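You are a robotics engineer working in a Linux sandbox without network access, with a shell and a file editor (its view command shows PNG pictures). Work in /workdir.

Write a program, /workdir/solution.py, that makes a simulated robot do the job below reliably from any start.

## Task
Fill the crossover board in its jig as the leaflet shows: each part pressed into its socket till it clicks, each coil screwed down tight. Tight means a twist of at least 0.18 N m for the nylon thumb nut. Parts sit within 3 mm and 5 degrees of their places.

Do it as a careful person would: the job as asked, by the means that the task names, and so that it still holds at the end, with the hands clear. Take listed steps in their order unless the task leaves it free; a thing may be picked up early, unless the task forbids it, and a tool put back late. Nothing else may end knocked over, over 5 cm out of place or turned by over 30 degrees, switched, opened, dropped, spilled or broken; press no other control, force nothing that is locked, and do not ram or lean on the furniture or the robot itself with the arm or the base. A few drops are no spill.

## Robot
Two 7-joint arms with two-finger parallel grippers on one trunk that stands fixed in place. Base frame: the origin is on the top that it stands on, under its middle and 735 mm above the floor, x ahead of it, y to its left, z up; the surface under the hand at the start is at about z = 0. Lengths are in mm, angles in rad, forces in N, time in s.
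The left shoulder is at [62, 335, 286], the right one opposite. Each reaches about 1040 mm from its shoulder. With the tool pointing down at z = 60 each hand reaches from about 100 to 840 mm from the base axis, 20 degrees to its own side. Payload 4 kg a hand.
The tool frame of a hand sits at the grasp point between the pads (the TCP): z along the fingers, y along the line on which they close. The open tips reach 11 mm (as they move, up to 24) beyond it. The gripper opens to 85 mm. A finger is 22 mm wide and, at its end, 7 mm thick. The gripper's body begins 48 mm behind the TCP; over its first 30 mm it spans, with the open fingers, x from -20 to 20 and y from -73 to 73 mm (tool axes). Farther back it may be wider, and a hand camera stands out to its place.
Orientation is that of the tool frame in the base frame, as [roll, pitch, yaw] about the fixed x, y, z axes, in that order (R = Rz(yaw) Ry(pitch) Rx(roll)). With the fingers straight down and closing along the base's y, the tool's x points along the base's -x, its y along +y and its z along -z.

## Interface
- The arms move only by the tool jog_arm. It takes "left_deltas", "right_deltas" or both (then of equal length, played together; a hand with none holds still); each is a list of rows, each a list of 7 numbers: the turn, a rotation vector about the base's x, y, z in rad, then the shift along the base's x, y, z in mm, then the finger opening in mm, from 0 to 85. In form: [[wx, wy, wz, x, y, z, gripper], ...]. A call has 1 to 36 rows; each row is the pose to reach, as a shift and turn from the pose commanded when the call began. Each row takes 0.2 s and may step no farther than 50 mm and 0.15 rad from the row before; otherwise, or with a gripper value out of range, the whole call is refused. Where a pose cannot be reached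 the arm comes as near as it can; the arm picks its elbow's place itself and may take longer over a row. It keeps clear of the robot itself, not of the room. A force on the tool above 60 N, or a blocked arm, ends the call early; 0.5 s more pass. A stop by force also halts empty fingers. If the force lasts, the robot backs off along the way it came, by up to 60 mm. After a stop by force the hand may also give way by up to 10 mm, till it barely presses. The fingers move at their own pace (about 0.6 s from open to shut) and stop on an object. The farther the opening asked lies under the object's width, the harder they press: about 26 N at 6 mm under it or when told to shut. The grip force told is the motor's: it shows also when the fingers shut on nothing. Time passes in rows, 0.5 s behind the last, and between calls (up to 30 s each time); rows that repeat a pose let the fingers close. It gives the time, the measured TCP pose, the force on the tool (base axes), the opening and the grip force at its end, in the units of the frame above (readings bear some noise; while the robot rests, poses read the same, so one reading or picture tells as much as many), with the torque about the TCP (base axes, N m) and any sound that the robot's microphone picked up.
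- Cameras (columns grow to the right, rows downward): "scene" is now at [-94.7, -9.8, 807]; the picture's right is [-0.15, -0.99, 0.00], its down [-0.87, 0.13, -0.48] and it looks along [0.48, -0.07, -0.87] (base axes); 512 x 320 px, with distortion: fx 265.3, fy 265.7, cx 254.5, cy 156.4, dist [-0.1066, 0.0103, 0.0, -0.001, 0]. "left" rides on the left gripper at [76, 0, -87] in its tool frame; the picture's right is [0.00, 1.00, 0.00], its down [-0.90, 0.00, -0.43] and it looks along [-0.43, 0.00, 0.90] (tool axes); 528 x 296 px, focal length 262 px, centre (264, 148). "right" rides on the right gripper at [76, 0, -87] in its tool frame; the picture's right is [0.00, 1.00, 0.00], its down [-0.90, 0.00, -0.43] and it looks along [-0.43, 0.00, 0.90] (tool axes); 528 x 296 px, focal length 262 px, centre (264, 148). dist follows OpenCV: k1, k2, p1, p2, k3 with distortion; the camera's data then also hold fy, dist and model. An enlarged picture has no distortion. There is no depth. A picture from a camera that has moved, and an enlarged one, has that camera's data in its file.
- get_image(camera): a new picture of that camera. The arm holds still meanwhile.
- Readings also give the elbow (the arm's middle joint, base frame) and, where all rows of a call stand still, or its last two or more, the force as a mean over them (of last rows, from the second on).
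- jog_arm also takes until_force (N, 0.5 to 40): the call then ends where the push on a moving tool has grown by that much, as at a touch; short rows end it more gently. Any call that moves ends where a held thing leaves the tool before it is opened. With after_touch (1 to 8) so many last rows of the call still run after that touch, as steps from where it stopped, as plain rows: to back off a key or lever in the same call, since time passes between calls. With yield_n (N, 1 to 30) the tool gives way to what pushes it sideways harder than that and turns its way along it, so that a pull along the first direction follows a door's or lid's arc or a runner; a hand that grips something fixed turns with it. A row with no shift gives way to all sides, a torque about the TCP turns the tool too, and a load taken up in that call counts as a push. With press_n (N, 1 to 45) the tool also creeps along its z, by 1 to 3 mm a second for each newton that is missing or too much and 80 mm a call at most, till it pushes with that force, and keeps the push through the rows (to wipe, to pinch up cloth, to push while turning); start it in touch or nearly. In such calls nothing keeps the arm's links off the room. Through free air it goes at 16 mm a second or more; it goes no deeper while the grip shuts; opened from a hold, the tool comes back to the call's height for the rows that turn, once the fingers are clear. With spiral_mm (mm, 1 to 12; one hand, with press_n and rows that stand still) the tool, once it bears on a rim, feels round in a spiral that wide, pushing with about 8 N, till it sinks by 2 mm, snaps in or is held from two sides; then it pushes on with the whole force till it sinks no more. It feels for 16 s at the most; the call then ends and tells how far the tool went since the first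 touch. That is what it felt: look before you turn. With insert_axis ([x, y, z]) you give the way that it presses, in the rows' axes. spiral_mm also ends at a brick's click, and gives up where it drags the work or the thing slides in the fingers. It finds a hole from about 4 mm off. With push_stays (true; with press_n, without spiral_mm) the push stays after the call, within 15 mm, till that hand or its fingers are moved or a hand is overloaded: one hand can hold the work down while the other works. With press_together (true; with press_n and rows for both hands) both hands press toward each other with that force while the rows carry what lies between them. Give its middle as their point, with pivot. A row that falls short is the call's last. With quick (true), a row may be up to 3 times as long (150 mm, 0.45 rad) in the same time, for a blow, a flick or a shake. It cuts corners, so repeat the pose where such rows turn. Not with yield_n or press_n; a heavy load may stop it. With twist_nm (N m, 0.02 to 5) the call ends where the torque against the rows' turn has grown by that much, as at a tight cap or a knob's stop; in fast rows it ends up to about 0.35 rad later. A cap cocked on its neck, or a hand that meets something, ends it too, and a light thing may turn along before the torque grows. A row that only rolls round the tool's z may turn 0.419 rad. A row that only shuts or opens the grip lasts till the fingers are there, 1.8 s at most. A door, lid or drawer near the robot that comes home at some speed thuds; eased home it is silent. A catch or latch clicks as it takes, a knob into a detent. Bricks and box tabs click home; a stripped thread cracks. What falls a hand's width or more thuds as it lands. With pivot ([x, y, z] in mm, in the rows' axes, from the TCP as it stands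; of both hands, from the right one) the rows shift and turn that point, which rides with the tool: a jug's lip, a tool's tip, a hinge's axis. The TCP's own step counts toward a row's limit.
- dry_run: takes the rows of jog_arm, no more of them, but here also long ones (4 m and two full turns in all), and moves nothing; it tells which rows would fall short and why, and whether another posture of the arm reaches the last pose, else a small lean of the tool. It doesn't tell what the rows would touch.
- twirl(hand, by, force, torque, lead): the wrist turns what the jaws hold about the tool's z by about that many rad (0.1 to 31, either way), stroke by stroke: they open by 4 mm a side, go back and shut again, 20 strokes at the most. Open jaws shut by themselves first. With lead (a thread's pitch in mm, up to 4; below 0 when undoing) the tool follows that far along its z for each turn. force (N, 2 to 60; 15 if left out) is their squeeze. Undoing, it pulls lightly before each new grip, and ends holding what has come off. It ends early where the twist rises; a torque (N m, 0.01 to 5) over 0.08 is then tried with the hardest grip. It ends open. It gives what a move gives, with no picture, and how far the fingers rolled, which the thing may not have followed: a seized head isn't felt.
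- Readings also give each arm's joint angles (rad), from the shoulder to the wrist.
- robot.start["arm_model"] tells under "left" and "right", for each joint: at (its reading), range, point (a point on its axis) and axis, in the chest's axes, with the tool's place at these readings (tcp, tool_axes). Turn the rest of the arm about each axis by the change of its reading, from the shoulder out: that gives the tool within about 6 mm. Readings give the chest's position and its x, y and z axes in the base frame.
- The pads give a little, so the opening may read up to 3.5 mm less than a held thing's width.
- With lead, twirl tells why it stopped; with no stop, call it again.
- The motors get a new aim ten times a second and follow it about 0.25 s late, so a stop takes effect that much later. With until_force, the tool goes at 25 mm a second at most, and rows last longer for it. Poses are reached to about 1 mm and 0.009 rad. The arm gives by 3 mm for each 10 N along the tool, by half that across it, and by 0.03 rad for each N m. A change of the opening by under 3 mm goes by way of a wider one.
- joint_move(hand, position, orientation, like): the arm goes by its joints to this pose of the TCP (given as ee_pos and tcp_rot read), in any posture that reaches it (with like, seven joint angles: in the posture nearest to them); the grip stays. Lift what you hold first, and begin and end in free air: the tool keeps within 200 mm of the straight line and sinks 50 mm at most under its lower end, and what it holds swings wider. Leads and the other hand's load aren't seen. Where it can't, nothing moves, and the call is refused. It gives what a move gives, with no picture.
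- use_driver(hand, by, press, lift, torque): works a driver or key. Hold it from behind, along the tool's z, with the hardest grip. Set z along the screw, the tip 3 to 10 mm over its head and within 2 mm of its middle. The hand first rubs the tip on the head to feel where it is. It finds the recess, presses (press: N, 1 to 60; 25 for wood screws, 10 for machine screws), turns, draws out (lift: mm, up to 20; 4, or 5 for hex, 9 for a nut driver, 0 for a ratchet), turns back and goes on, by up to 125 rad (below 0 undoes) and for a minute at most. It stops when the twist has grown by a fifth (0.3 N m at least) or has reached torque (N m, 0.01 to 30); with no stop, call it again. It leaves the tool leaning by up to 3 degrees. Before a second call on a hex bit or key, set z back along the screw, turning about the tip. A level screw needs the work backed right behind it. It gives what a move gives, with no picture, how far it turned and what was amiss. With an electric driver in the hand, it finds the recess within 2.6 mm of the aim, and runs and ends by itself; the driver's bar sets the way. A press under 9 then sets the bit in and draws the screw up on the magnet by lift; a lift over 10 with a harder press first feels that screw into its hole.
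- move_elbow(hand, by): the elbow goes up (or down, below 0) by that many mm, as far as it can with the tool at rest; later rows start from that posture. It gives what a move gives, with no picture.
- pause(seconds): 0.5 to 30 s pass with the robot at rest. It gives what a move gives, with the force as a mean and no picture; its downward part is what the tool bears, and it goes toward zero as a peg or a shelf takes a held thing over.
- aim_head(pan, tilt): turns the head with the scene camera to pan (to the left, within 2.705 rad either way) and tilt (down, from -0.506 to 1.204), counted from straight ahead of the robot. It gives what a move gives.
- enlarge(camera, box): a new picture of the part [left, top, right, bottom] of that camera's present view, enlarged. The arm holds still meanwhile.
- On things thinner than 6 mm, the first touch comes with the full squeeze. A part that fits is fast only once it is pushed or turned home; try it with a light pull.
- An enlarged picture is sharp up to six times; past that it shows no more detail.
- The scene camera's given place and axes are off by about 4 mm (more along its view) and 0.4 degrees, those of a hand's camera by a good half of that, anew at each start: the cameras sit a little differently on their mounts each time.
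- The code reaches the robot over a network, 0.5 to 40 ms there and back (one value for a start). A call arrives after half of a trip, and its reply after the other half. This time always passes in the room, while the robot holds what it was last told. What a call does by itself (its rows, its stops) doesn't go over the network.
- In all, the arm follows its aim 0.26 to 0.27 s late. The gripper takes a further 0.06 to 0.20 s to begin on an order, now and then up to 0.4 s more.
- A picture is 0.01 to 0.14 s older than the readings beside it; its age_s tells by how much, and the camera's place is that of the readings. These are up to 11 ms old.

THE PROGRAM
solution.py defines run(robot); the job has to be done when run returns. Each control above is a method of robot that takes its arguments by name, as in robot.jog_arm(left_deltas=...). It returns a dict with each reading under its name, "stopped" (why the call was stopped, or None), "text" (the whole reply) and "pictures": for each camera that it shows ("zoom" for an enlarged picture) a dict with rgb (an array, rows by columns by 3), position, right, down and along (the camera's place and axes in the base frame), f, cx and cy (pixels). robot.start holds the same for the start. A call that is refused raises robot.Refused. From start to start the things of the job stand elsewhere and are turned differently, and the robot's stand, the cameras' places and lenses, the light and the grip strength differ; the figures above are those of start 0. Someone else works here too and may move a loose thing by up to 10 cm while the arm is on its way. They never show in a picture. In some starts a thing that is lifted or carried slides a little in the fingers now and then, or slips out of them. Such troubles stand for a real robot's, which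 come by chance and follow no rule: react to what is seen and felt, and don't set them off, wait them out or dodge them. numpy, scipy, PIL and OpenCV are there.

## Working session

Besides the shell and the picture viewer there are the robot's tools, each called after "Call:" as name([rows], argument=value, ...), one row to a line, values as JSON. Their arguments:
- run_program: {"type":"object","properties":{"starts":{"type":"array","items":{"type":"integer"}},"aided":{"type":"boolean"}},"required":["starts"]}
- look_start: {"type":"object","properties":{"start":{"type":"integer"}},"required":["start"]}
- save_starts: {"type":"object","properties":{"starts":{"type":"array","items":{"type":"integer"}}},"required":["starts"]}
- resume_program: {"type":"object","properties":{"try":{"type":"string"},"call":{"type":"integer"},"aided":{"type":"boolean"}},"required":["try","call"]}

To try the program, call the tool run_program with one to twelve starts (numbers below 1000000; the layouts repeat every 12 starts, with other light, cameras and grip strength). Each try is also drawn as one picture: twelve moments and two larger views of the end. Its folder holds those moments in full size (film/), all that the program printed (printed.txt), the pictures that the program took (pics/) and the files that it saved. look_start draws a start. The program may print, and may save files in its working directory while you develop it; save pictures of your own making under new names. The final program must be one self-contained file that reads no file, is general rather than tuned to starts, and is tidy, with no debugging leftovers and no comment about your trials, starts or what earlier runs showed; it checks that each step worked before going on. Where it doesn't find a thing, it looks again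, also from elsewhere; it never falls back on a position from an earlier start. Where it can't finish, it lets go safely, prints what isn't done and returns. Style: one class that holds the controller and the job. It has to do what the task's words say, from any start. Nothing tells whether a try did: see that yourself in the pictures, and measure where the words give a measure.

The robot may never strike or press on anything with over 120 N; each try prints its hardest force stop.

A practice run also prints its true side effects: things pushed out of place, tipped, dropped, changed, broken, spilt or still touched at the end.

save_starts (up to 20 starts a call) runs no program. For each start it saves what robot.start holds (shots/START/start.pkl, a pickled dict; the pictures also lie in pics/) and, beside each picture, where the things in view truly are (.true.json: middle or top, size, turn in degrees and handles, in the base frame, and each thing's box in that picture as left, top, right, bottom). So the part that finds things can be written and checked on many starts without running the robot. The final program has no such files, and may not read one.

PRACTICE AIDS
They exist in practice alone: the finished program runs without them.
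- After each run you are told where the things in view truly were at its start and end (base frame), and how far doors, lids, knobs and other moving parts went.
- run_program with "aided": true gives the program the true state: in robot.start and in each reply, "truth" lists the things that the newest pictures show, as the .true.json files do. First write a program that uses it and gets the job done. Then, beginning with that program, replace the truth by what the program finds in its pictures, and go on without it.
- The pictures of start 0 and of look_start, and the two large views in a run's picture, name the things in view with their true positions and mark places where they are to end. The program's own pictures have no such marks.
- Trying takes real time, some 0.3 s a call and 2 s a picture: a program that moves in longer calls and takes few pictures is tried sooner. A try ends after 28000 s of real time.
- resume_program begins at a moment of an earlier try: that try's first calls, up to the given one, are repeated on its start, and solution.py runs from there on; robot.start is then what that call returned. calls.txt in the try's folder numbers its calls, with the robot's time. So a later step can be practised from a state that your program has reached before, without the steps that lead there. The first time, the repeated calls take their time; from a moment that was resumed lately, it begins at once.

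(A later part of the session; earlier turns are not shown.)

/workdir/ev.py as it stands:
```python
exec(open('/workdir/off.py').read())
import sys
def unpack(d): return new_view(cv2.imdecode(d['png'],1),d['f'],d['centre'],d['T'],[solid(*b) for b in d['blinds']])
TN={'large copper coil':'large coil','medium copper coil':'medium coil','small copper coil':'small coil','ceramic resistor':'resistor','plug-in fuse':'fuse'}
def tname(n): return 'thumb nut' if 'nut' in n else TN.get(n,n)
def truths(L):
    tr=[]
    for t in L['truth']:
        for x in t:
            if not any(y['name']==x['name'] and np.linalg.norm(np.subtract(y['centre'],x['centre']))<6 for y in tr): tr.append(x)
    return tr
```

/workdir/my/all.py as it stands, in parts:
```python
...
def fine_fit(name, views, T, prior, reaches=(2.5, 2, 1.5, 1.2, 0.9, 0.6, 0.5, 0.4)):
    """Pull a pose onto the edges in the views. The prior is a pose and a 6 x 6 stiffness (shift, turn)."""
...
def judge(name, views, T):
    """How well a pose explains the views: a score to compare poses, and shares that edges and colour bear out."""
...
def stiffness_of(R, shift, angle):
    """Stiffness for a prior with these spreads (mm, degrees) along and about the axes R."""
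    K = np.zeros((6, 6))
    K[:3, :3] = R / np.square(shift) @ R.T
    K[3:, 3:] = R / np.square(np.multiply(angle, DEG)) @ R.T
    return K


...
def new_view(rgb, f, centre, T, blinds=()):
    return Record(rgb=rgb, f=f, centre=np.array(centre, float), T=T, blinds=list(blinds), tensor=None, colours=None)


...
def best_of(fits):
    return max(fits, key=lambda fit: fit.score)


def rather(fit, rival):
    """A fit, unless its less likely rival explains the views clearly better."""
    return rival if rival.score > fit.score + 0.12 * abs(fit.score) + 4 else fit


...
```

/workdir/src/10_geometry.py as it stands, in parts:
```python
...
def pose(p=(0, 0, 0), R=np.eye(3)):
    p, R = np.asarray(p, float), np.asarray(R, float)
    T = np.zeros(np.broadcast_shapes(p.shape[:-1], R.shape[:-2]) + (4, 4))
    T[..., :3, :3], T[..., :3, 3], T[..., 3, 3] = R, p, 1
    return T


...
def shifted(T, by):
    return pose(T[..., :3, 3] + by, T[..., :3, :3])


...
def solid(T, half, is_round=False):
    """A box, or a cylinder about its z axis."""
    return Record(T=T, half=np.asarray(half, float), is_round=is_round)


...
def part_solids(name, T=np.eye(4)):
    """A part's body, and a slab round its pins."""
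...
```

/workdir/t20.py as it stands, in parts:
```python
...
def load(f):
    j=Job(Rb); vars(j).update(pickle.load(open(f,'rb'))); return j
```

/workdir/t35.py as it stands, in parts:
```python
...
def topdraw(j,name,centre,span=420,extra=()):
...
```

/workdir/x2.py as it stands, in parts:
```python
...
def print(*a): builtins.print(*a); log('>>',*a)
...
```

```bash
cd /workdir; cat src/20_fit.py src/25_colour.py
```

```text
# ---------------------------------------------------------------- fitting shapes to pictures

EDGE, TUBE, PIN, MARK = range(4)


def project(view, points):
    local = (points - view.T[:3, 3]) @ view.T[:3, :3]
    return view.centre + view.f * local[..., :2] / np.maximum(local[..., 2:], 1)


def on_level(view, pixels, z):
    """Where the rays through these pixels meet the height z."""
    flat = (np.asarray(pixels, float) - view.centre) / view.f
    ray = np.concatenate([flat, np.ones_like(flat[..., :1])], -1) @ view.T[:3, :3].T
    return view.T[:3, 3] + ray * (z - view.T[2, 3]) / np.minimum(ray[..., 2:], -1e-3)


def in_picture(view, pixels, border=2):
    return ((pixels >= border) & (pixels < np.array(view.rgb.shape[1::-1]) - 1 - border)).all(-1)


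def sample(image, pixels):
    """The image's values at a two-dimensional array of pixels."""
    return cv2.remap(image, pixels.astype(np.float32), None, cv2.INTER_LINEAR, borderMode=cv2.BORDER_REPLICATE)


@lru_cache(maxsize=None)
def edges_of(name):
    """Points along a part's edges: place, direction, the two faces' normals, rounding and sort."""
    kind, rows = KINDS[name], []
    half, bevel = kind.half, 0.3 if kind.bore else 0.8

    def along(length):
        return np.linspace(1.5 - length, length - 1.5, max(4, int(length * 0.7)))

    if kind.is_round:
        rims, dish = (NUT_RIMS, NUT_DISH) if name == "thumb nut" else (((half[0], half[2]), (half[0], -half[2])), 0)
        for angle, end in product(np.arange(36) * 10 * DEG, (1, -1)):
            out, way = turn(2, angle) @ X, turn(2, angle) @ Y
            radius, height = rims[end < 0]
            rows.append((out * (radius - bevel) + Z * (height - end * bevel), way, out, end * Z, bevel, EDGE))
            if kind.bore and round(angle / DEG) % 20 == 0:
                rows.append((out * kind.bore / 2 + end * Z * (half[2] - dish), way, end * Z, end * Z, 0, MARK))
        if kind.colour != "coil":
            rows += [(z * Z, side * Z, 0 * Z, 0 * Z, half[0], TUBE) for z in along(half[2]) for side in (1, -1) if z > rims[1][1]]
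    else:
        for i, a, b in product(range(3), (1, -1), (1, -1)):
            way, n1, n2 = np.roll(np.eye(3), -i, 0) * [[1], [a], [b]]
            rows += [((n1 + n2) * (half - bevel) + way * t, way, n1, n2, bevel, EDGE) for t in along(half[i])]
    if kind.pitch:
        rows += [(side * kind.pitch / 2 * X - (half[2] + d) * Z, Z, 0 * Z, 0 * Z, 0, PIN)
                 for side in (1, -1) for d in np.linspace(1.2, 5.2, 6)]
    if kind.takes_wires:
        for face, x, (out, way), side, t in product((Y, -Y), (5.4, -5.4), ((X, Z), (Z, X)), (3, -3), (1.4, -1.4)):
            rows.append((face * half + [x, 0, -0.5] + side * out + t * way, way, face, face, 0, MARK))
    point, way, n1, n2, radius, sort = map(np.array, zip(*rows))
    return Record(point=point, way=way, n1=n1, n2=n2, radius=radius, sort=sort)


def outline(name, T, view, blinds=()):
    """A part's edges at one or many poses: places, pixels, outward normals in the picture and weights."""
    e, kind = edges_of(name), KINDS[name]
    R = T[..., :3, :3]
    eye = (view.T[:3, 3] - T[..., None, :3, 3]) @ R
    sight = unit(eye - e.point)
    facing = (sight * e.n1).sum(-1), (sight * e.n2).sum(-1)
    front, back = np.maximum(*facing), np.minimum(*facing)
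    out = unit(np.cross(e.way, sight))
    out *= np.where((out * (e.n1 + e.n2)).sum(-1) < 0, -1, 1)[..., None]
    crease = (back > 0) & (e.sort == EDGE)
    local = e.point + e.radius[:, None] * np.where(crease[..., None], unit(e.n1 + e.n2), out)
    weight = np.where(crease, 0.4 * np.clip(back * 8, 0, 1), front > 0)
    weight = np.where(e.sort == MARK, np.clip(front * 4 - 0.8, 0, 1), weight)
    steep = np.abs((sight * e.way).sum(-1)) > 0.95
    weight = np.where((e.sort == TUBE) | (e.sort == PIN), ~steep, weight)
    pins = e.sort == PIN
    weight[..., pins] *= ~hidden(part_solids(name)[:1], local[..., pins, :], eye, 0.6)
    points = placed(T, local) if T.ndim == 2 else local @ np.swapaxes(R, -1, -2) + T[:, None, :3, 3]
    pixels = project(view, points)
    way = project(view, points + e.way @ np.swapaxes(R, -1, -2)) - pixels
    normal = unit(way[..., ::-1] * [1, -1])
    outward = project(view, points + out @ np.swapaxes(R, -1, -2)) - pixels
    normal *= np.where((normal * outward).sum(-1) < 0, -1, 1)[..., None]
    weight *= in_picture(view, pixels) & ~hidden(blinds, points, view.T[:3, 3], 0.7)
    rim = ((e.sort == EDGE) & ~crease) | (e.sort == TUBE)
    return Record(points=points, pixels=pixels, normal=normal, weight=weight, rim=rim, pins=pins, kind=kind)


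def edge_tensor(view):
    """The colour gradient's structure tensor, in units of the picture's faint edges."""
    if view.tensor is None:
        image = cv2.GaussianBlur(np.sqrt(view.rgb.astype(np.float32) + 6), (0, 0), 0.9)
        gx, gy = cv2.Sobel(image, cv2.CV_32F, 1, 0) / 8, cv2.Sobel(image, cv2.CV_32F, 0, 1) / 8
        tensor = np.dstack([(gx * gx).sum(-1), (gx * gy).sum(-1), (gy * gy).sum(-1)])
        grain = np.sqrt(np.median(tensor[..., 0] + tensor[..., 2]))
        view.tensor = tensor / max(0.16, 3 * grain) ** 2
    return view.tensor


def edge_strength(tensor, normal):
    """How strong an edge with this normal is."""
    c, s = normal[..., 0], normal[..., 1]
    across = tensor[..., 0] * c * c + 2 * tensor[..., 1] * c * s + tensor[..., 2] * s * s
    along = tensor[..., 0] + tensor[..., 2] - across
    return np.maximum(np.sqrt(np.maximum(across, 0)) - 0.8 * np.sqrt(np.maximum(along, 0)), 0)


def pixels_per_mm(view, point):
    return view.f / max((point - view.T[:3, 3]) @ view.T[:3, 2], 1)


def rough_fits(name, views, poses, shifts, slack, count):
    """The best of these poses, each at the best of the shifts, by edges within the slack and by colour."""
    centre, total = poses[:, :3, 3].mean(0), 0
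    bins = turn(2, np.arange(12) * 15 * DEG)[:, :2, 0]
    for view in views:
        scale = pixels_per_mm(view, centre)
        size = 2 * int(slack * scale) + 1
        strength = [edge_strength(edge_tensor(view), normal).astype(np.float32) for normal in bins]
        maps = [cv2.blur(cv2.dilate(s / (s + 1), np.ones((size, size))), (size, size)) - 0.4 for s in strength]
        colour = colour_map(view, KINDS[name].colour)
        maps = np.pad(np.array(maps + [0.5 * (colour - 0.5)], np.float32), ((0, 0), (1, 1), (1, 1)))
        _, height, width = maps.shape
        move = np.rint(project(view, centre + shifts) - project(view, centre)).astype(np.int32)
        scores = []
        for some in np.array_split(poses, 1 + len(poses) * len(shifts) // 12000):
            o = outline(name, some, view, view.blinds if len(poses) < 200 else ())
            order = np.argsort(-o.weight, 1, kind="stable")[:, :(o.weight > 0).sum(1).max():1 + (len(poses) > 500)]
            pixels, normal = (np.take_along_axis(a, order[..., None], 1) for a in (o.pixels, o.normal))
            weight, rim = (np.take_along_axis(a, order, 1) for a in (o.weight, o.rim))
            layer = np.rint(np.arctan2(normal[..., 1], normal[..., 0]) / (15 * DEG)).astype(np.int32) % 12
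            score = 0
            for at, layers, weights in ((pixels, layer, weight),
                                        ((pixels - normal * (slack + 1) * scale)[:, ::2], 12, (weight * rim)[:, ::2] * 2)):
                at = np.rint(at).astype(np.int32) + 1
                u = np.clip(at[..., 0, None] + move[:, 0], 0, width - 1)
                v = np.clip(at[..., 1, None] + move[:, 1], 0, height - 1)
                found = maps.ravel()[(np.asarray(layers)[..., None] * height + v) * width + u]
                score = score + (weights[:, None].astype(np.float32) @ found)[:, 0]
            scores.append(score)
        total = total + np.vstack(scores)
    best, fits = total.argmax(1), []
    for k in np.argsort(-total.max(1)):
        T = shifted(poses[k], shifts[best[k]])
        if all(gap(T, other)[0] > 2 * slack or gap(T, other)[1] > 14 * DEG for other in fits):
            fits.append(T)
        if len(fits) == count:
            break
    return fits


def fine_fit(name, views, T, prior, reaches=(2.5, 2, 1.5, 1.2, 0.9, 0.6, 0.5, 0.4)):
    """Pull a pose onto the edges in the views. The prior is a pose and a 6 x 6 stiffness (shift, turn)."""
    home, stiffness = prior
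    for reach in reaches:
        A = stiffness + np.diag([0.1] * 3 + [10] * 3)
        b = stiffness @ np.r_[home[:3, 3] - T[:3, 3], spin_of(home[:3, :3] @ T[:3, :3].T)]
        for view in views:
            o, scale = outline(name, T, view, view.blinds), pixels_per_mm(view, T[:3, 3])
            use = o.weight > 0
            if use.sum() < 4:
                continue
            span = np.where(o.pins[use], max(reach, 1.5), max(reach, 1.5 / scale))[:, None]
            steps = span * np.linspace(-1, 1, 41)
            normal = o.normal[use, None]
            strength = edge_strength(sample(edge_tensor(view), o.pixels[use, None] + normal * steps[..., None] * scale), normal)
            peaks = (strength[:, 1:-1] >= strength[:, :-2]) & (strength[:, 1:-1] > strength[:, 2:])
            merit = peaks * np.sqrt(strength[:, 1:-1]) * (1 - 0.7 * (steps / span)[:, 1:-1] ** 2)
            k, rows = merit.argmax(1) + 1, np.arange(len(steps))
            blurred = np.minimum(strength, 3)
            offset = np.where(o.pins[use], (blurred * steps).sum(1) / (blurred.sum(1) + 1e-6), steps[rows, k])
            found = np.where(o.pins[use], strength.max(1), strength[rows, k] * (merit.max(1) > 0))
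            weight = o.weight[use] * found / (found + 1) / (1 + (offset / (0.5 * span[:, 0])) ** 2) / 0.3 ** 2
            points = o.points[use]
            way = np.stack([((project(view, points + d) - o.pixels[use]) * normal[:, 0]).sum(-1) for d in np.eye(3)], -1)
            J = np.hstack([way, np.cross(points - T[:3, 3], way)]) / scale
            A, b = A + J.T @ (J * weight[:, None]), b + J.T @ (weight * offset)
        step = np.linalg.solve(A, b)
        T = pose(T[:3, 3] + step[:3], spin(step[3:]) @ T[:3, :3])
    return T


def judge(name, views, T):
    """How well a pose explains the views: a score to compare poses, and shares that edges and colour bear out."""
    score, weight, rims, colours, pins = 0, 1, [], [], []
    for view in views:
        o, scale = outline(name, T, view, view.blinds), pixels_per_mm(view, T[:3, 3])
        normal = o.normal[:, None]
        steps = np.where(o.pins, 0.9, 0.3)[:, None, None] * np.linspace(-1, 1, 7)[:, None] * scale
        strength = edge_strength(sample(edge_tensor(view), o.pixels[:, None] + normal * steps), normal).max(1)
        strength = strength / (strength + 1)
        colour = sample(colour_map(view, o.kind.colour), o.pixels[:, None] + normal * scale * np.array([[-1.2], [1.5]]))
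        score += o.weight @ (strength - 0.35 + 0.4 * o.rim * (colour[:, 0] - colour[:, 1] - 0.3))
        weight, seen = weight + o.weight.sum(), o.weight > 0
        rims += list(strength[seen & o.rim])
        colours += list(colour[seen & o.rim, 0])
        pins += list(strength[seen & o.pins])
    share = [np.sum(v) / max(len(v), least) for v, least in ((rims, 10), (colours, 10), (pins, 1))]
    return Record(name=name, T=T, score=score, quality=score / weight, edges=share[0], colour=share[1], pins=share[2], seen=weight)


def stiffness_of(R, shift, angle):
    """Stiffness for a prior with these spreads (mm, degrees) along and about the axes R."""
    K = np.zeros((6, 6))
    K[:3, :3] = R / np.square(shift) @ R.T
    K[3:, 3:] = R / np.square(np.multiply(angle, DEG)) @ R.T
    return K


def lying_fit(name, views, T, reaches=(2.5, 2, 1.5, 1.2, 0.9, 0.6, 0.5, 0.4)):
    """A fine fit that keeps the height and the tilt; a round part may roll."""
    R = T[:3, :3]
    stiffness = stiffness_of(np.eye(3), (20, 20, 0.03), (0.05, 0.05, 20))
    if KINDS[name].is_round and abs(R[2, 2]) < 0.5:
        stiffness[3:, 3:] = stiffness_of(axes(Z, R[:, 2]), (1, 1, 1), (30, 0.05, 20))[3:, 3:]
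    return fine_fit(name, views, T, (T, stiffness), reaches)


def grid_of(reach, step, heights=(0,)):
    ticks = np.arange(-reach, reach + step / 2, step)
    return np.array(list(product(ticks, ticks, heights)), float)


def window(view, point, radius, scale):
    """The piece of a view round a point, at about so many pixels to the mm."""
    zoom, middle = min(1.0, scale / pixels_per_mm(view, point)), project(view, point)
    reach, size = radius * pixels_per_mm(view, point), np.array(view.rgb.shape[1::-1])
    (left, top), (right, bottom) = np.clip(middle - reach, 0, size - 24).astype(int), np.clip(middle + reach, 24, size).astype(int)
    centre = (view.centre - (left, top) + 0.5) * zoom - 0.5

    def cut(image):
        return cv2.resize(image[top:bottom, left:right], None, fx=zoom, fy=zoom, interpolation=cv2.INTER_AREA)

    piece = new_view(cut(view.rgb), view.f * zoom, centre, view.T, view.blinds)
    colour_map(view, "white")
    piece.colours = {name: cut(mask) for name, mask in view.colours.items()}
    return piece


# ---------------------------------------------------------------- finding things by their colours

def new_view(rgb, f, centre, T, blinds=()):
    return Record(rgb=rgb, f=f, centre=np.array(centre, float), T=T, blinds=list(blinds), tensor=None, colours=None)


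def plan_view(views, x, y, level, scale=1.0):
    """Views taken from one place, joined and redrawn as if the camera looked straight down."""
    eye = views[0].T[:3, 3]
    plan = new_view(None, scale * (eye[2] - level), scale * np.array([y[1] - eye[1], x[1] - eye[0]]),
                    pose(eye, axes(-Z, -Y)), views[0].blinds)
    points = on_level(plan, np.stack(np.meshgrid(*(np.arange(int(scale * np.ptp(r))) for r in (y, x))), -1), level)
    points = points.astype(np.float32)
    rgb, depth = np.zeros(points.shape, np.float32), np.zeros(points.shape[:2], np.float32)
    for view in views:
        pixels = project(view, points)
        inside = np.minimum(pixels, np.array(view.rgb.shape[1::-1]) - 1 - pixels).min(-1)
        shrink = pixels_per_mm(view, points.mean((0, 1))) / scale
        tile = sample(cv2.GaussianBlur(view.rgb, (0, 0), max(0.1, 0.4 * (shrink - 1))), pixels).astype(np.float32) + 1
        shared = (inside > 2) & (depth > 2)
        if shared.sum() > 500:
            tile *= np.median(rgb[shared] / tile[shared], axis=0)
        rgb[inside > depth] = tile[inside > depth]
        depth = np.maximum(depth, inside)
    plan.rgb, plan.seen = np.clip(rgb, 0, 255).astype(np.uint8), depth > 1
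    plan.rgb[~plan.seen] = np.median(plan.rgb[plan.seen], axis=0) if plan.seen.any() else 100
    return plan


def silhouette(view, solids):
    """The pixels that these solids cover."""
    mask = np.zeros(view.rgb.shape[:2], np.uint8)
    for s in solids:
        points = skin(s, s.half[0] / 2 if s.is_round else 2 * s.half.max())
        points = points[(points - view.T[:3, 3]) @ view.T[:3, 2] > 10]
        if len(points) > 2:
            pixels = np.clip(project(view, points), -20000, 20000)
            cv2.fillConvexPoly(mask, cv2.convexHull(np.rint(pixels).astype(np.int32)), 1)
    return mask > 0


def colour_map(view, colour):
    """Where a picture has a colour, from 0 to 1. White, grey and black are told against the table."""
    if view.colours is None:
        rgb = cv2.GaussianBlur(view.rgb.astype(np.float32) / 255, (0, 0), 0.7) + 0.004
        hue, saturation, value = cv2.split(cv2.cvtColor(rgb, cv2.COLOR_RGB2HSV))
        plain = (saturation < 0.35) & (value > 0.05) & ~silhouette(view, view.blinds)
        table = np.median(rgb[plain], axis=0) if plain.mean() > 0.05 else np.full(3, 0.4, np.float32)
        hue, saturation, value = cv2.split(cv2.cvtColor(rgb * (table.mean() / table * TABLE_TINT) ** 0.8, cv2.COLOR_RGB2HSV))
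        step = max(1, round(4 * view.f / abs(view.T[2, 3])))
        coarse = np.where(plain, np.maximum(value, 0.5 * table.max()), table.max())[::step, ::step]
        ground = cv2.medianBlur(np.clip(coarse * 255, 1, 255).astype(np.uint8), 29) / np.float32(255)
        light = value / cv2.resize(ground, value.shape[::-1])
        maps = {name: ((hue - low) % 360 < (high - low) % 360) & (least < saturation) & (saturation <= most) & (light > 0.22)
                for name, (low, high, least, most) in HUES.items()}
        maps["white"] = (saturation < 0.25) & (value > np.minimum(1.5 * value / light, 0.95))
        maps["black"] = (saturation * light < 0.25) * np.clip(3 - 5 * light, 0, 1)
        maps["table"] = (saturation < 0.3) & (light > 0.35) & (light < 1.25)
        maps["coil"] = np.maximum(maps["black"], maps["orange"])
        maps["grey"] = (saturation < 0.25) * np.clip(3 * light - 2.2, 0, 1)
        view.colours = {name: (255 * np.float32(m)).astype(np.uint8) for name, m in maps.items()}
    return view.colours[colour] / np.float32(255)


def peaks_of(image, least, apart):
    """The pixels of an image's local maxima, the highest first."""
    rows, columns = np.nonzero((image >= cv2.dilate(image, np.ones((5, 5)))) & (image > least))
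    found = []
    for k in np.argsort(-image[rows, columns]):
        if all(np.hypot(columns[k] - u, rows[k] - v) > apart for u, v in found):
            found.append((columns[k], rows[k]))
    return found


def enclosure(plan, free, near, far):
    """From how many sides sharp edges, between two distances away, face each pixel."""
    tensor, total = cv2.resize(edge_tensor(plan), None, fx=0.5, fy=0.5, interpolation=cv2.INTER_AREA), 0
    free = cv2.resize(cv2.erode(free.astype(np.uint8), np.ones((5, 5))), tensor.shape[1::-1])
    offsets = 2 * np.stack(np.meshgrid(*[np.arange(-(far // 2) - 1, far // 2 + 2)] * 2), -1)
    for normal in turn(2, np.arange(6) * 30 * DEG)[:, :2, 0].astype(np.float32):
        edges = cv2.GaussianBlur(np.clip(edge_strength(tensor, normal) - 0.25, 0, 1), (0, 0), 0.7)
        edges = np.where(free, edges, 0.45).astype(np.float32)
        for way in (normal, -normal):
            out, across = offsets @ way, offsets @ [way[1], -way[0]]
            ray = ((near <= out) & (out <= far) & (np.abs(across) < 3)).astype(np.uint8)
            total = total + cv2.dilate(edges, ray, borderType=cv2.BORDER_REPLICATE)
    return cv2.resize(cv2.GaussianBlur(total / 12, (0, 0), 1), plan.rgb.shape[1::-1])


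def spots_in(plan, covered):
    """Spots of a part's size in a plan view at one pixel to the mm: colour, place and strength."""
    free, spots = plan.seen & ~covered, []
    taken = np.zeros(free.shape, np.uint8)
    small, large = enclosure(plan, free, 4, 19), enclosure(plan, free, 14, 36)
    for colour in ("black", "yellow", "blue", "red", "green", "orange", "white", "grey"):
        mask, coil = colour_map(plan, colour) * free * (taken == 0), colour == "black"
        strength = cv2.GaussianBlur(mask, (0, 0), 11 if coil else 5) * (large if coil else small)
        if colour == "grey":
            others = cv2.GaussianBlur(np.maximum(taken, colour_map(plan, "wood")), (0, 0), 7)
            strength = small * np.clip(2 * cv2.GaussianBlur(mask, (0, 0), 4), 0, 1) * np.clip(1.1 - 2.2 * others, 0, 1)
        lone = cv2.blur(mask, (91, 91)) < (1 if colour == "grey" else 0.75 if coil else 0.3)
        for u, v in peaks_of(strength * lone, 0.55 if colour == "grey" else 0.4 if coil else 0.3, 34 if coil else 21):
            place = on_level(plan, (u, v), 20 if coil else 10)
            spots.append(Record(name=None, colour="coil" if coil else colour, place=place, strength=float(strength[v, u]), failures=0))
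            own = colour_map(plan, "coil") + colour_map(plan, "wood") if coil else colour_map(plan, colour)
            own = cv2.dilate(cv2.morphologyEx((own > 0.5).astype(np.uint8), cv2.MORPH_CLOSE, np.ones((9, 9))), np.ones((5, 5)))
            taken |= cv2.circle(np.zeros_like(taken), (int(u), int(v)), 42 if coil else 24, 1, -1) & own
    return spots


def patches_of(plan, mask, least):
    """The connected patches of a mask that have at least so many pixels, the largest first."""
    mask = cv2.morphologyEx(mask.astype(np.uint8), cv2.MORPH_CLOSE, np.ones((7, 7)))
    count, labels, stats, _ = cv2.connectedComponentsWithStats(cv2.morphologyEx(mask, cv2.MORPH_OPEN, np.ones((9, 9))))
    return [labels == k for k in 1 + np.argsort(-stats[1:, cv2.CC_STAT_AREA]) if stats[k, cv2.CC_STAT_AREA] >= least]


def fit_silhouette(plan, corners, evidence, place, angles):
    """The pose on the table at which a convex body with these corners covers the most evidence."""
    sums = np.pad(np.cumsum(evidence, axis=1), ((0, 0), (1, 0))).astype(np.float32)
    rows = np.arange(len(sums), dtype=float)

    def standing(v):
        return pose((v[0], v[1], place[2]), turn(2, v[2] / 150))

    def lack(v):
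        hull = cv2.convexHull(project(plan, placed(standing(v), corners)).astype(np.float32))[:, 0]
        a, b = hull, np.roll(hull, 1, axis=0)
        share = (rows[:, None] - a[:, 1]) / (b[:, 1] - a[:, 1] + 1e-6)
        cross = np.where((share >= 0) & (share <= 1), a[:, 0] + share * (b[:, 0] - a[:, 0]), np.nan)
        hit = np.isfinite(cross).any(1)
        if not hit.any():
            return 0.0
        ends = np.stack([np.nanmin(cross[hit], 1), np.nanmax(cross[hit], 1)], 1) + 0.5
        return -float(np.diff(sample(sums, np.stack([ends, rows[hit, None] + 0 * ends], -1))).sum())

    starts = [np.array([place[0], place[1], 150 * angle]) for angle in angles]
    fits = [minimize(lack, v, method="Nelder-Mead", options=dict(initial_simplex=v + 20 * np.eye(4, 3), xatol=0.3, fatol=5))
            for v in starts]
    return standing(min(fits, key=lambda fit: fit.fun).x)


def patch_place(plan, patch, level):
    """The middle of a patch, and the direction across its longer side."""
    middle, size, angle = cv2.minAreaRect(np.argwhere(patch)[:, ::-1].astype(np.float32))
    angle = -(angle + 90 * (size[0] < size[1])) * DEG
    return on_level(plan, middle, level), (angle + np.pi / 2) % np.pi - np.pi / 2
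```

```bash
cd /workdir; cat src/27_scene.py | sed -n 1,50p; cat t40.py | head -30; cat t35.py; cat t37.py; ls runs/022_start40 | head -40
```

```text
# ---------------------------------------------------------------- the board and what stands round it

def board_solids(T):
    """The board with its sockets and studs, and the cleats of its jig."""
    floor, face = -SOCKET_LEVEL, -SOCKET_HEIGHT
    solids = [block((-74, 94), (-139, 139), (floor, face), T)]
    for (outer, inward), side in product(((-87, 1), (107, -1)), (1, -1)):
        solids += [block((outer, outer + 40 * inward), (139 * side, 152 * side), (floor, floor + 9), T),
                   block((outer, outer + 13 * inward), (112 * side, 152 * side), (floor, floor + 9), T)]
    for name, x, y, angle in SOCKETS:
        length, width = KINDS[name].pitch / 2 + 4.5, KINDS[name].half[1].clip(4, 6)
        solids.append(block((-length, length), (-width, width), (face, 0), T @ pose((x, y, 0), turn(2, angle * DEG))))
    for name, x, y in STUDS:
        solids.append(block((x - 3, x + 3), (y - 3, y + 3), (face, face + 2 * KINDS[name].half[2] + STUD_EXCESS), T, True))
    return solids


def leaflet_solids(T):
    """The two leaves of the tent that the leaflet forms."""
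    front, back, ridge = LEAFLET[::2]
    return [solid(T @ pose((foot + ridge) * [0.5, 0, 0.5], axes(ridge - foot, X)), (3, -foot[1], np.linalg.norm(ridge - foot) / 2))
            for foot in (front, back)]


def find_board(plan):
    """The board's rough pose, or None."""
    teal = colour_map(plan, "teal")
    for patch in patches_of(plan, teal > 0.5, 25000):
        middle, angle = patch_place(plan, patch, SOCKET_LEVEL - SOCKET_HEIGHT)
        corners = np.array(list(product((-70, 90), (-135, 135), [-SOCKET_HEIGHT])), float)
        return fit_silhouette(plan, corners, 2 * np.float32(patch) - 1, middle + [-10, 0, SOCKET_HEIGHT], [angle])
    return None


def find_leaflet(plan, covered):
    """The leaflet's pose, or None: it is the large bright patch beyond the board."""
    value = plan.rgb.min(-1)
    free = plan.seen & ~covered
    bright = (value > np.sqrt(np.prod(np.percentile(value[free], (55, 98))))) & free
    bright = cv2.morphologyEx(bright.astype(np.uint8), cv2.MORPH_OPEN, np.ones((3, 3)))
    for patch in patches_of(plan, cv2.morphologyEx(bright, cv2.MORPH_CLOSE, np.ones((13, 13))), 25000):
        rows, columns = np.nonzero(patch)
        if rows.min() < 10:
            filled = cv2.fillConvexPoly(np.zeros(patch.shape, np.float32), cv2.convexHull(np.c_[columns, rows]), 1)
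            low = rows > rows.max() - 50
            foot = on_level(plan, (np.mean(np.percentile(columns[low], (1, 99))), rows.max()), 0)
            return fit_silhouette(plan, LEAFLET, (2 * filled - 1) * free, foot + [96, 0, 0], [-0.1, 0.1])
    return None
import glob,re,sys
for f in sorted(sum((glob.glob(g+'/log.txt') for g in sys.argv[2:]),[])):
    L=open(f).read().split('\n'); out=[]
    for i,l in enumerate(L):
        m=re.search(r'pick (\w)[\w ]*?'+sys.argv[1]+r'[\w ]* (l|r)\w+ .*tilt(\w+) ',l)
        if m:
            rest=[]
            for x in L[i+1:]:
                if 'INSTALL' in x or ' pick ' in x: break
                rest.append(x)
            c=[x.split()[4] for x in rest if 'closed' in x]; t=[x[x.index(':')+2:][-32:-14] for x in rest if 'Trouble' in x]
            h=[re.search(r'\(tool\) (\[.*?\]) (\[.*?\])',x) for x in rest if x.startswith('    held')]
            h=[ (round(float(y.group(1).strip('[]').split()[2]),1),round(float(y.group(2).strip('[]').split()[1]))) for y in h]
            if c: out.append(f"{m.group(1)}{m.group(2)} t{m.group(3)} {float(c[0]):.0f}N {h[0] if h else ''}{t[0] if t else ''}".replace(', ',','))
    print(f[5:16],'|'.join(out))
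exec(open('/workdir/t20.py').read())
import sys
def topdraw(j,name,centre,span=420,extra=()):
    S=900; im=np.full((S,S,3),255,np.uint8)
    v=new_view(im,S/span*1e5,(S/2,S/2),pose(np.r_[centre[:2],1e5],axes(-Z,-Y)))
    for s,c in [(s,(120,120,120)) for s in j.obstacles()]+[(s,(255,0,0)) for s in extra]:
        p=project(v,skin(s,max(3,s.half.min()/2) if s.is_round else 2*s.half.max())); cv2.polylines(im,[cv2.convexHull(np.rint(np.clip(p,-9999,9999)).astype(np.int32))],True,c,1)
    for t in j.things:
        cv2.putText(im,(t.name or '?'+t.colour)[:9],tuple(np.rint(project(v,t.place)).astype(int).tolist()),0,.4,(0,0,200))
    cv2.imwrite(name,im[:,:,::-1]); return im
exec(open('/workdir/t35.py').read())
import time
for run,n,name in (('51','0991','fuse'),('49','1012','blue capacitor')):
    self=j=load(f'runs/022_start{run}/state{n}.pkl')
    thing=[t for t in j.things if t.name==name][0]
    solids, tip = self.obstacles(thing), tip_reach(0)
    body = np.vstack([skin(s, 9) for s in part_solids(thing.name, thing.T)])
    print(name,'wall',distance_to(solids,thing.place),clearance(solids, body, floor=-99).min())
    touching, shifts = min(clearance(solids, body, floor=-99).min(), 1), grid_of(150, 15)
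    gain = openness(solids, thing.place + shifts) - np.linalg.norm(shifts, axis=1) / 6
    better = [shifts[k] for k in np.argsort(-gain) if gain[k] > gain[len(gain) // 2] + 8 and self.in_the_open(thing.place + shifts[k], 20)[0]]
    ways = [way for by in better for way in [np.linspace(0 * by, by, 9)] if clearance(solids, body + way[:, None], floor=-99).min() > touching - 1.5]
    print(len(better),len(ways),[w[-1] for w in ways[:5]])
    R = np.array([spin(tilt * DEG * turn(2, way * DEG) @ X) @ turn(2, yaw * DEG) @ axes(-Z, X)
                  for tilt, way in [(0, 0), *product((10, 20, 30,40,50), range(0, 360, 30))] for yaw in range(0, 360, 15)])
    corners = np.c_[np.clip(-6 * R[:, 2, :2], -1, 1) * [9, 5], np.full(len(R), tip)]
    poses = pose(thing.place + extent(thing.name, thing.T[2, :3]) * Z - (R @ corners[..., None])[..., 0], R)
    for hand in HANDS:
        q, strain = posture(self.arms[hand], poses); res=[]
        for k in np.nonzero(np.isfinite(strain))[0]:
            res.append((self.room(hand, backed(poses[k], [0, 25, APPROACH]), solids, 0),self.limb_room(hand, q[k], solids),np.degrees(np.arccos(-R[k,2,2])),strain[k]))
        res.sort(reverse=True); print(hand,len(res),np.array(res[:6]).round(1))
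    t=time.time(); print(j.drag_plan(thing),time.time()-t)
    print([len(list(islice(j.free_grips(h,thing,lambda *g:0),5))) for h in HANDS])
    for tl in ():
        ks=[k for k in range(len(R)) if abs(np.degrees(np.arccos(min(1,-R[k,2,2])))-tl)<1]
        rooms=[self.room('right', backed(poses[k], [0, 25, APPROACH]), solids, 0) for k in ks]
        k=ks[int(np.argmax(rooms))]; f,b=hand_skin(0); P=backed(poses[k], [0, 25, APPROACH]); c=clearance(solids,placed(P,b),26); i=np.unravel_index(c.argmin(),c.shape)
        print(tl,max(rooms),R[k][:,2],R[k][:,0],'crit',b[i[1]],placed(P,b)[i],[posture(self.arms[h],poses[k])[1] for h in HANDS], posture(self.arms['right'],poses[k])[0])
calls.txt
d0129.1_held.pkl
d0142.1_seat.pkl
d0177.6_held.pkl
d0189.7_seat.pkl
d0242.1_held.pkl
d0254.1_seat.pkl
d0357.4_held.pkl
d0483.3_seat.pkl
d0516.9_held.pkl
d0634.4_seat.pkl
d0666.8_held.pkl
d0790.8_seat.pkl
d0820.8_held.pkl
d0836.2_held.pkl
d0845.2_hover.pkl
d0856.4_seat.pkl
d0887.0_held.pkl
d0904.6_held.pkl
d0915.2_hover.pkl
d0926.4_seat.pkl
d0948.0_exam.pkl
d0995.6_held.pkl
d1012.4_held.pkl
d1022.2_hover.pkl
d1033.4_seat.pkl
d1074.1_held.pkl
d1088.6_held.pkl
d1098.8_hover.pkl
d1109.9_seat.pkl
d1158.5_held.pkl
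d1174.7_held.pkl
d1186.9_hover.pkl
d1198.3_seat.pkl
d1251.6_held.pkl
d1266.7_held.pkl
d1276.5_hover.pkl
d1288.7_held.pkl
d1297.9_hover.pkl
d1310.5_seat.pkl
```

```bash
cd /workdir; cat t20.py; cat > t41.py <<'E'
exec(open('/workdir/t20.py').read())
import glob,pickle
def unpack(d):
    return [new_view(cv2.imdecode(v['png'],1),v['f'],v['centre'],v['T'],[solid(*b) for b in v['blinds']]) for v in d['views']]
def q(name,views,part):
    prior=stiffness_of(np.eye(3),(0.2,0.2,5),(1,1,1))
    fits=[judge(name,views,fine_fit(name,views,T,(T,prior),(1.2,.9,.6,.4))) for T in shifted(part,np.outer([0,2,4,6],Z))]
    f=rather(fits[0],best_of(fits)); return round(f.quality,2),round(f.T[2,3]-part[2,3],1)
pres={}; absent=[]
for f in sorted(glob.glob('runs/022_start*/d*_seat.pkl')):
    d=pickle.load(open(f,'rb')); n=d['name']
    if not KINDS[n].bore: continue
    V=unpack(d); pres.setdefault(n,[]).append(q(n,V,d['T'])[0])
    if 'coil' in n:
        T=pose(d['T'][:3,3]+(KINDS[n].half[2]+7)*Z); absent.append(q('thumb nut',V,T)[0])
for n in pres: print(n,sorted(pres[n]))
print('absent nut',sorted(absent))
E
OMP_NUM_THREADS=1 python t41.py
```

```text
exec(open('/workdir/ev.py').read())
st=pickle.load(open('shots/0/start.pkl','rb'))
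class Rb: start=st
def load(f):
    j=Job(Rb); vars(j).update(pickle.load(open(f,'rb'))); return j
large coil [np.float64(0.33), np.float64(0.37), np.float64(0.38), np.float64(0.38), np.float64(0.45), np.float64(0.47), np.float64(0.6), np.float64(0.6), np.float64(0.6), np.float64(0.61), np.float64(0.64)]
medium coil [np.float64(0.42), np.float64(0.44), np.float64(0.45), np.float64(0.46), np.float64(0.49), np.float64(0.49), np.float64(0.61), np.float64(0.61), np.float64(0.63), np.float64(0.63)]
small coil [np.float64(0.45), np.float64(0.47), np.float64(0.47), np.float64(0.48), np.float64(0.59), np.float64(0.61), np.float64(0.61), np.float64(0.62), np.float64(0.63), np.float64(0.63), np.float64(0.63)]
thumb nut [np.float64(0.67), np.float64(0.68), np.float64(0.68), np.float64(0.69), np.float64(0.71), np.float64(0.71), np.float64(0.71), np.float64(0.71), np.float64(0.71), np.float64(0.72), np.float64(0.72), np.float64(0.72), np.float64(0.72), np.float64(0.73), np.float64(0.73), np.float64(0.73), np.float64(0.73), np.float64(0.73), np.float64(0.73), np.float64(0.73), np.float64(0.73), np.float64(0.74), np.float64(0.74), np.float64(0.74), np.float64(0.75), np.float64(0.75)]
absent nut [np.float64(-0.34), np.float64(-0.34), np.float64(-0.33), np.float64(-0.32), np.float64(-0.32), np.float64(-0.31), np.float64(-0.31), np.float64(-0.31), np.float64(-0.3), np.float64(-0.3), np.float64(-0.28), np.float64(-0.28), np.float64(-0.27), np.float64(-0.27), np.float64(-0.27), np.float64(-0.27), np.float64(-0.26), np.float64(-0.26), np.float64(-0.26), np.float64(-0.25), np.float64(-0.25), np.float64(-0.22), np.float64(-0.22), np.float64(-0.21), np.float64(-0.2), np.float64(-0.2), np.float64(-0.19), np.float64(-0.18), np.float64(-0.18), np.float64(-0.17), np.float64(-0.17), np.float64(-0.16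)]
```

```bash
cd /workdir
cat > t42.py <<'E'
exec(open('/workdir/t35.py').read())
ims=[]
import glob
for run,n,name in (('51','0991','fuse'),('49','1012','blue capacitor'),('49',None,'blue capacitor')):
    if n is None:
        fs=sorted(glob.glob('runs/022_start49/state*.pkl'))
        for f in fs:
            j=load(f)
            if any(t.name==name and t.place[0]>540 for t in j.things): break
        print(f)
    else: j=load(f'runs/022_start{run}/state{n}.pkl')
    thing=[t for t in j.things if t.name==name and (name=='fuse' or t.place[0]>540)][0]; print(thing.T.round(2))
    ims.append(cv2.resize(topdraw(j,'/tmp/x.png',thing.place,330,part_solids(name,thing.T)),(600,600),interpolation=cv2.INTER_AREA))
cv2.imwrite('my/a.png',np.hstack(ims)[:,:,::-1])
E
OMP_NUM_THREADS=1 python t42.py; python - <<'E'
import json,glob
for s in (3,1):
  for f in glob.glob(f'/workdir/shots/{s}/pics/*scene.true.json'):
    d=json.load(open(f)); d=d['things'] if isinstance(d,dict) else d
    print(s,[(t['name'],t.get('centre'),t.get('turn')) for t in d if 'fuse' in t['name'] or 'blue' in t['name'] or 'carton' in t['name']])
E
grep -n "fuse" runs/022_start51/log.txt | head -8
```

```text
[[   0.85    0.      0.52  447.72]
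 [   0.52    0.     -0.85 -544.34]
 [  -0.      1.      0.      4.5 ]
 [   0.      0.      0.      1.  ]]
[[ -0.21  -0.03   0.98 569.83]
 [ -0.97  -0.15  -0.21  84.98]
 [  0.15  -0.99  -0.    10.01]
 [  0.     0.     0.     1.  ]]
runs/022_start49/state1012.pkl
[[ -0.21  -0.03   0.98 569.83]
 [ -0.97  -0.15  -0.21  84.98]
 [  0.15  -0.99  -0.    10.01]
 [  0.     0.     0.     1.  ]]
3 [('blue capacitor', [440.0, 144.0, 10.0], None), ('blue capacitor', [350.0, -352.0, 10.0], None), ('plug-in fuse', [446.0, -542.0, 5.0], None)]
1 [('blue capacitor', [582.0, 54.0, 10.0], None), ('blue capacitor', [291.0, -334.0, 10.0], None), ('plug-in fuse', [328.0, -347.0, 5.0], None)]
224:1812 #981 real2675 INSTALL fuse [ 217. -148.   29.]
225:  1827 examine orange [ 445. -540.   10.] [0] ['fuse q0.65 s58 c0.75 w90 [ 447.7 -544.3    4.5] up[-0.  1.  0.]']
227:>> Trouble at 1827 s: there is no room to grip the fuse.
228:1827 #991 real2692 INSTALL fuse [ 217. -148.   29.]
230:>> Trouble at 1827 s: there is no room to grip the fuse.
231:1827 #991 real2694 INSTALL fuse [ 217. -148.   29.]
233:>> Trouble at 1827 s: there is no room to grip the fuse.
234:1827 #991 real2695 INSTALL fuse [ 217. -148.   29.]
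```

View /workdir/my/a.png

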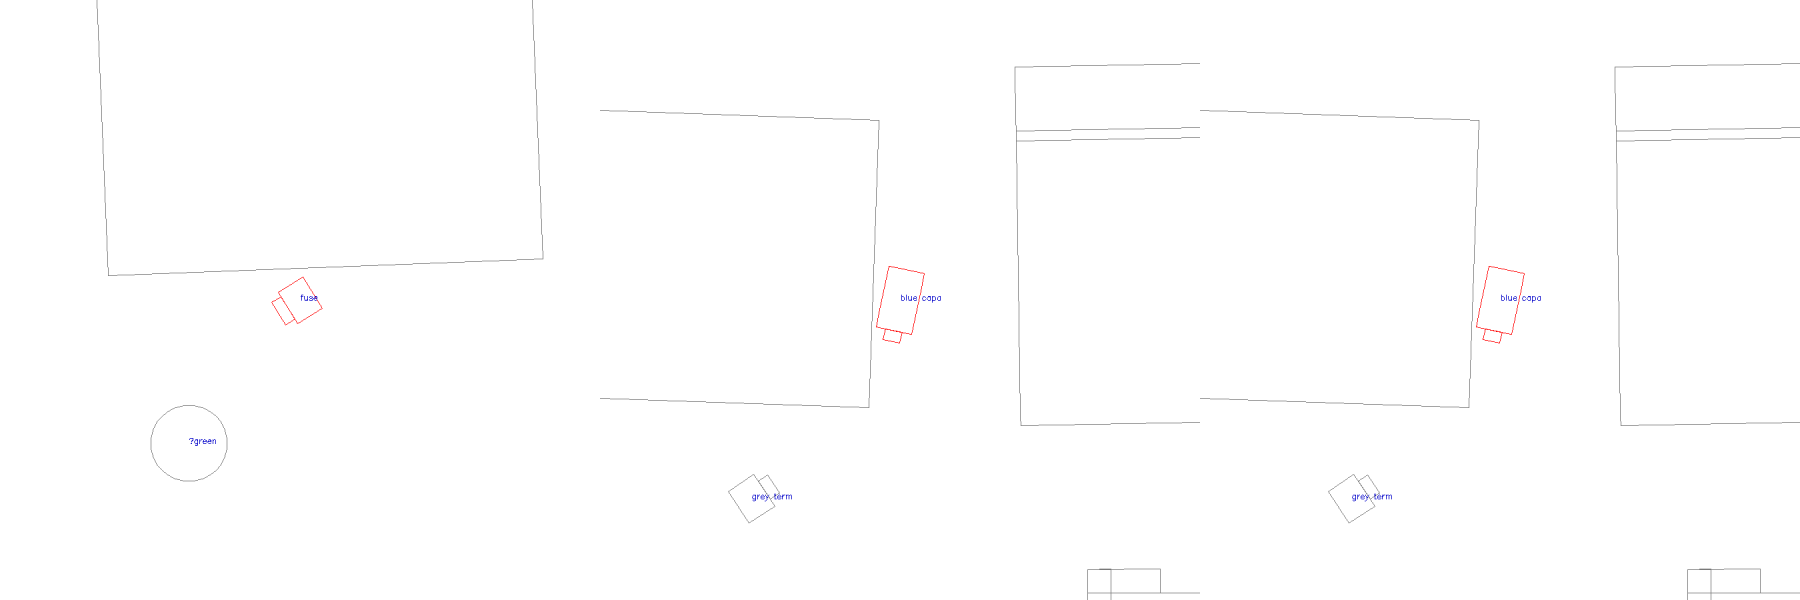

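```bash
cd /workdir; grep -n -A14 "INSTALL blue" runs/022_start49/log.txt | cut -c1-230 | sed -n 14,50p; ls runs/022_start49/state*; ls runs/015_start25/state* | tail -12; grep -n -B3 -A6 "press_n': 6" runs/015_start25/log.txt | cut -c1-230
```

```text
220-    height d[ 0.43 -1.54  6.32] r[-0.3   0.13 -0.02] [-0.4, 0.2, 0.9]
221-    1694 #931 jog_arm right {'press_n': 16, 'insert_axis': [0, 0, -1]} F[-0.8, -1.3, 15.2] p[315.3, -53.4, 68.1] op19.7 []
--
224:1701 #936 real2573 INSTALL blue capacitor [ 315. -284.   38.]
225-  1710 examine blue [590.  52.  10.] [0] ['blue capacitor q0.70 s107 c0.99 w153 [584.7  53.5  10. ] up[ 0.1 -1.   0. ]']
226-  1719 examine coil [528.  37.  20.] [0] []
227-  1740 examine coil [572.  76.  20.] [0] []
228-    1766 #969 jog_arm right {'until_force': 3} F[-0.7, 1.0, 0.4] p[582.2, 48.2, 45.0] op0.1 ["stopped in row 8 (right hand): the force on the tool changed by as much as was asked; the commanded pose now lies on the row's line,
229-    1772 #970 jog_arm right {'press_n': 6, 'insert_axis': [0, 0, -1]} F[3.7, 0.6, 4.8] p[434.5, 34.2, 25.3] op0.1 []
230-  1780 examine blue [435.  38.  10.] [0] []
231-  1793 scan [585.  53.  10.] [('coil', [402.0, 319.0]), ('coil', [558.0, 56.0]), ('coil', [624.0, 55.0]), ('blue', [570.0, 82.0]), ('white', [310.0, 33.0]), ('white', [308.0, 115.0])]
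232-  1803 examine blue [570.  82.  10.] [0] ['blue capacitor q0.63 s92 c0.76 w145 [569.8  85.   10. ] up[ 0.2 -1.  -0. ]']
233-  1816 examine coil [558.  56.  20.] [0] []
234-  1830 examine coil [624.  55.  20.] [0] []
235-    ['install', 'fetch', 'make_room']
236->> Trouble at 1830 s: there is no room to grip the blue capacitor.
237:1830 #1012 real2759 INSTALL blue capacitor [ 315. -284.   38.]
238-    ['install', 'fetch', 'make_room']
239->> Trouble at 1830 s: there is no room to grip the blue capacitor.
240:1830 #1012 real2763 INSTALL blue capacitor [ 315. -284.   38.]
241-    ['install', 'fetch', 'make_room']
242->> Trouble at 1830 s: there is no room to grip the blue capacitor.
243:1830 #1012 real2767 INSTALL blue capacitor [ 315. -284.   38.]
244-    ['install', 'fetch', 'make_room']
245->> Trouble at 1830 s: there is no room to grip the blue capacitor.
246-1830 #1012 real2772 INSTALL fuse [ 267. -148.   29.]
247-  1830 #1012 pick fuse right [ 329. -350.    4.] c5.2 tilt0 play5 X grip[  0.    20.92 -12.  ] z[ 0. -1.  0.]
248-    in right d[-0.04  0.33  0.42] r[-0.32 -0.29  0.14]
249-    closed right 20.0 19.8 25.6 [-0.1, 0.5, 0.0]
250-    held fuse q0.73 s45 c0.94 w62 2 vs prior (tool) [ 0.33  0.06 -0.04] [ 0.1   0.45 -0.19] ERR[0.71 0.   0.02]
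251-    in left d[-0.17  0.62 -0.07] r[ 0.19  0.08 -0.02]
252-    closed left 9.0 9.1 31.0 [0.4, 0.1, -0.2]
253-    held fuse q0.69 s42 c0.93 w60 3 vs prior (tool) [ 0.07 -0.05  0.17] [ 0.18 -0.71 -0.03] ERR[-0.51  0.43  0.16]
254-    slid False d[0.35 0.01 0.26] r[ 0.02 -0.84 -0.02] own-vs-all d[ 0.23 -0.01 -0.34] r[-0.01  0.09  0.01]
255-    1922 #1059 jog_arm left {'until_force': 4} F[-0.1, -0.4, 0.2] p[266.7, -148.8, 58.7] op9.1 ["stopped in row 11 (left hand): the force on the tool changed by as much as was asked; the commanded pose now lies on the row's li
256-    height d[-0.88  0.28  4.21] r[-0.19 -0.04  0.12] [-0.1, -0.4, 0.2]
257-    height d[-0.88  0.28  4.21] r[-0.19 -0.04  0.12] [-0.1, -0.4, 0.2]
runs/022_start49/state0074.pkl
runs/022_start49/state0107.pkl
runs/022_start49/state0138.pkl
runs/022_start49/state0161.pkl
runs/022_start49/state0200.pkl
runs/022_start49/state0279.pkl
runs/022_start49/state0324.pkl
runs/022_start49/state0370.pkl
runs/022_start49/state0421.pkl
runs/022_start49/state0473.pkl
runs/022_start49/state0496.pkl
runs/022_start49/state0565.pkl
runs/022_start49/state0629.pkl
runs/022_start49/state0718.pkl
runs/022_start49/state0746.pkl
runs/022_start49/state0808.pkl
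runs/022_start49/state0866.pkl
runs/022_start49/state0936.pkl
runs/022_start49/state1012.pkl
runs/022_start49/state1064.pkl
runs/022_start49/state1125.pkl
runs/022_start49/state1202.pkl
runs/015_start25/state0457.pkl
runs/015_start25/state0514.pkl
runs/015_start25/state0593.pkl
runs/015_start25/state0631.pkl
runs/015_start25/state0686.pkl
runs/015_start25/state0738.pkl
runs/015_start25/state0846.pkl
runs/015_start25/state0911.pkl
runs/015_start25/state0954.pkl
runs/015_start25/state1028.pkl
runs/015_start25/state1114.pkl
runs/015_start25/state1123.pkl
211-1400 #738 real2215 INSTALL blue capacitor [315. -56.  38.]
212-  1408 examine blue [572.  56.  10.] [0] ['blue capacitor q0.61 s75 c0.84 w122 [584.8  53.3  10. ] up[ 0.  1. -0.]']
213-    1433 #751 jog_arm right {'until_force': 3} F[0.1, -0.3, 0.6] p[578.1, 53.2, 42.4] op0.2 ["stopped in row 6 (right hand): the force on the tool changed by as much as was asked; the commanded pose now lies on the row's line,
214:    1440 #752 jog_arm right {'press_n': 6, 'insert_axis': [0, 0, -1]} F[3.5, -0.3, 6.0] p[430.8, 53.5, 22.7] op0.2 []
215-  1454 examine blue [435.  53.  10.] [0] []
216-  1458 scan [585.  53.  10.] [('coil', [334.0, 249.0]), ('blue', [556.0, 51.0]), ('white', [310.0, 115.0]), ('white', [316.0, 209.0]), ('grey', [587.0, 38.0])]
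217-  1464 examine blue [556.  51.  10.] [0] ['blue capacitor q0.72 s107 c0.97 w149 [555.3  51.1  10. ] up[ 0.4  0.9 -0. ]']
218-  1472 examine grey [587.  38.  10.] [0] []
219-  1472 #780 pick blue capacitor left [555.  51.  10.] c2.9 tilt12 play5 Z grip[ 3.84 15.43 -3.  ] z[-0.59 -0.81 -0.  ]
220-    in left d[-0.45  0.33 -0.19] r[-0.16  0.09  0.31]
```

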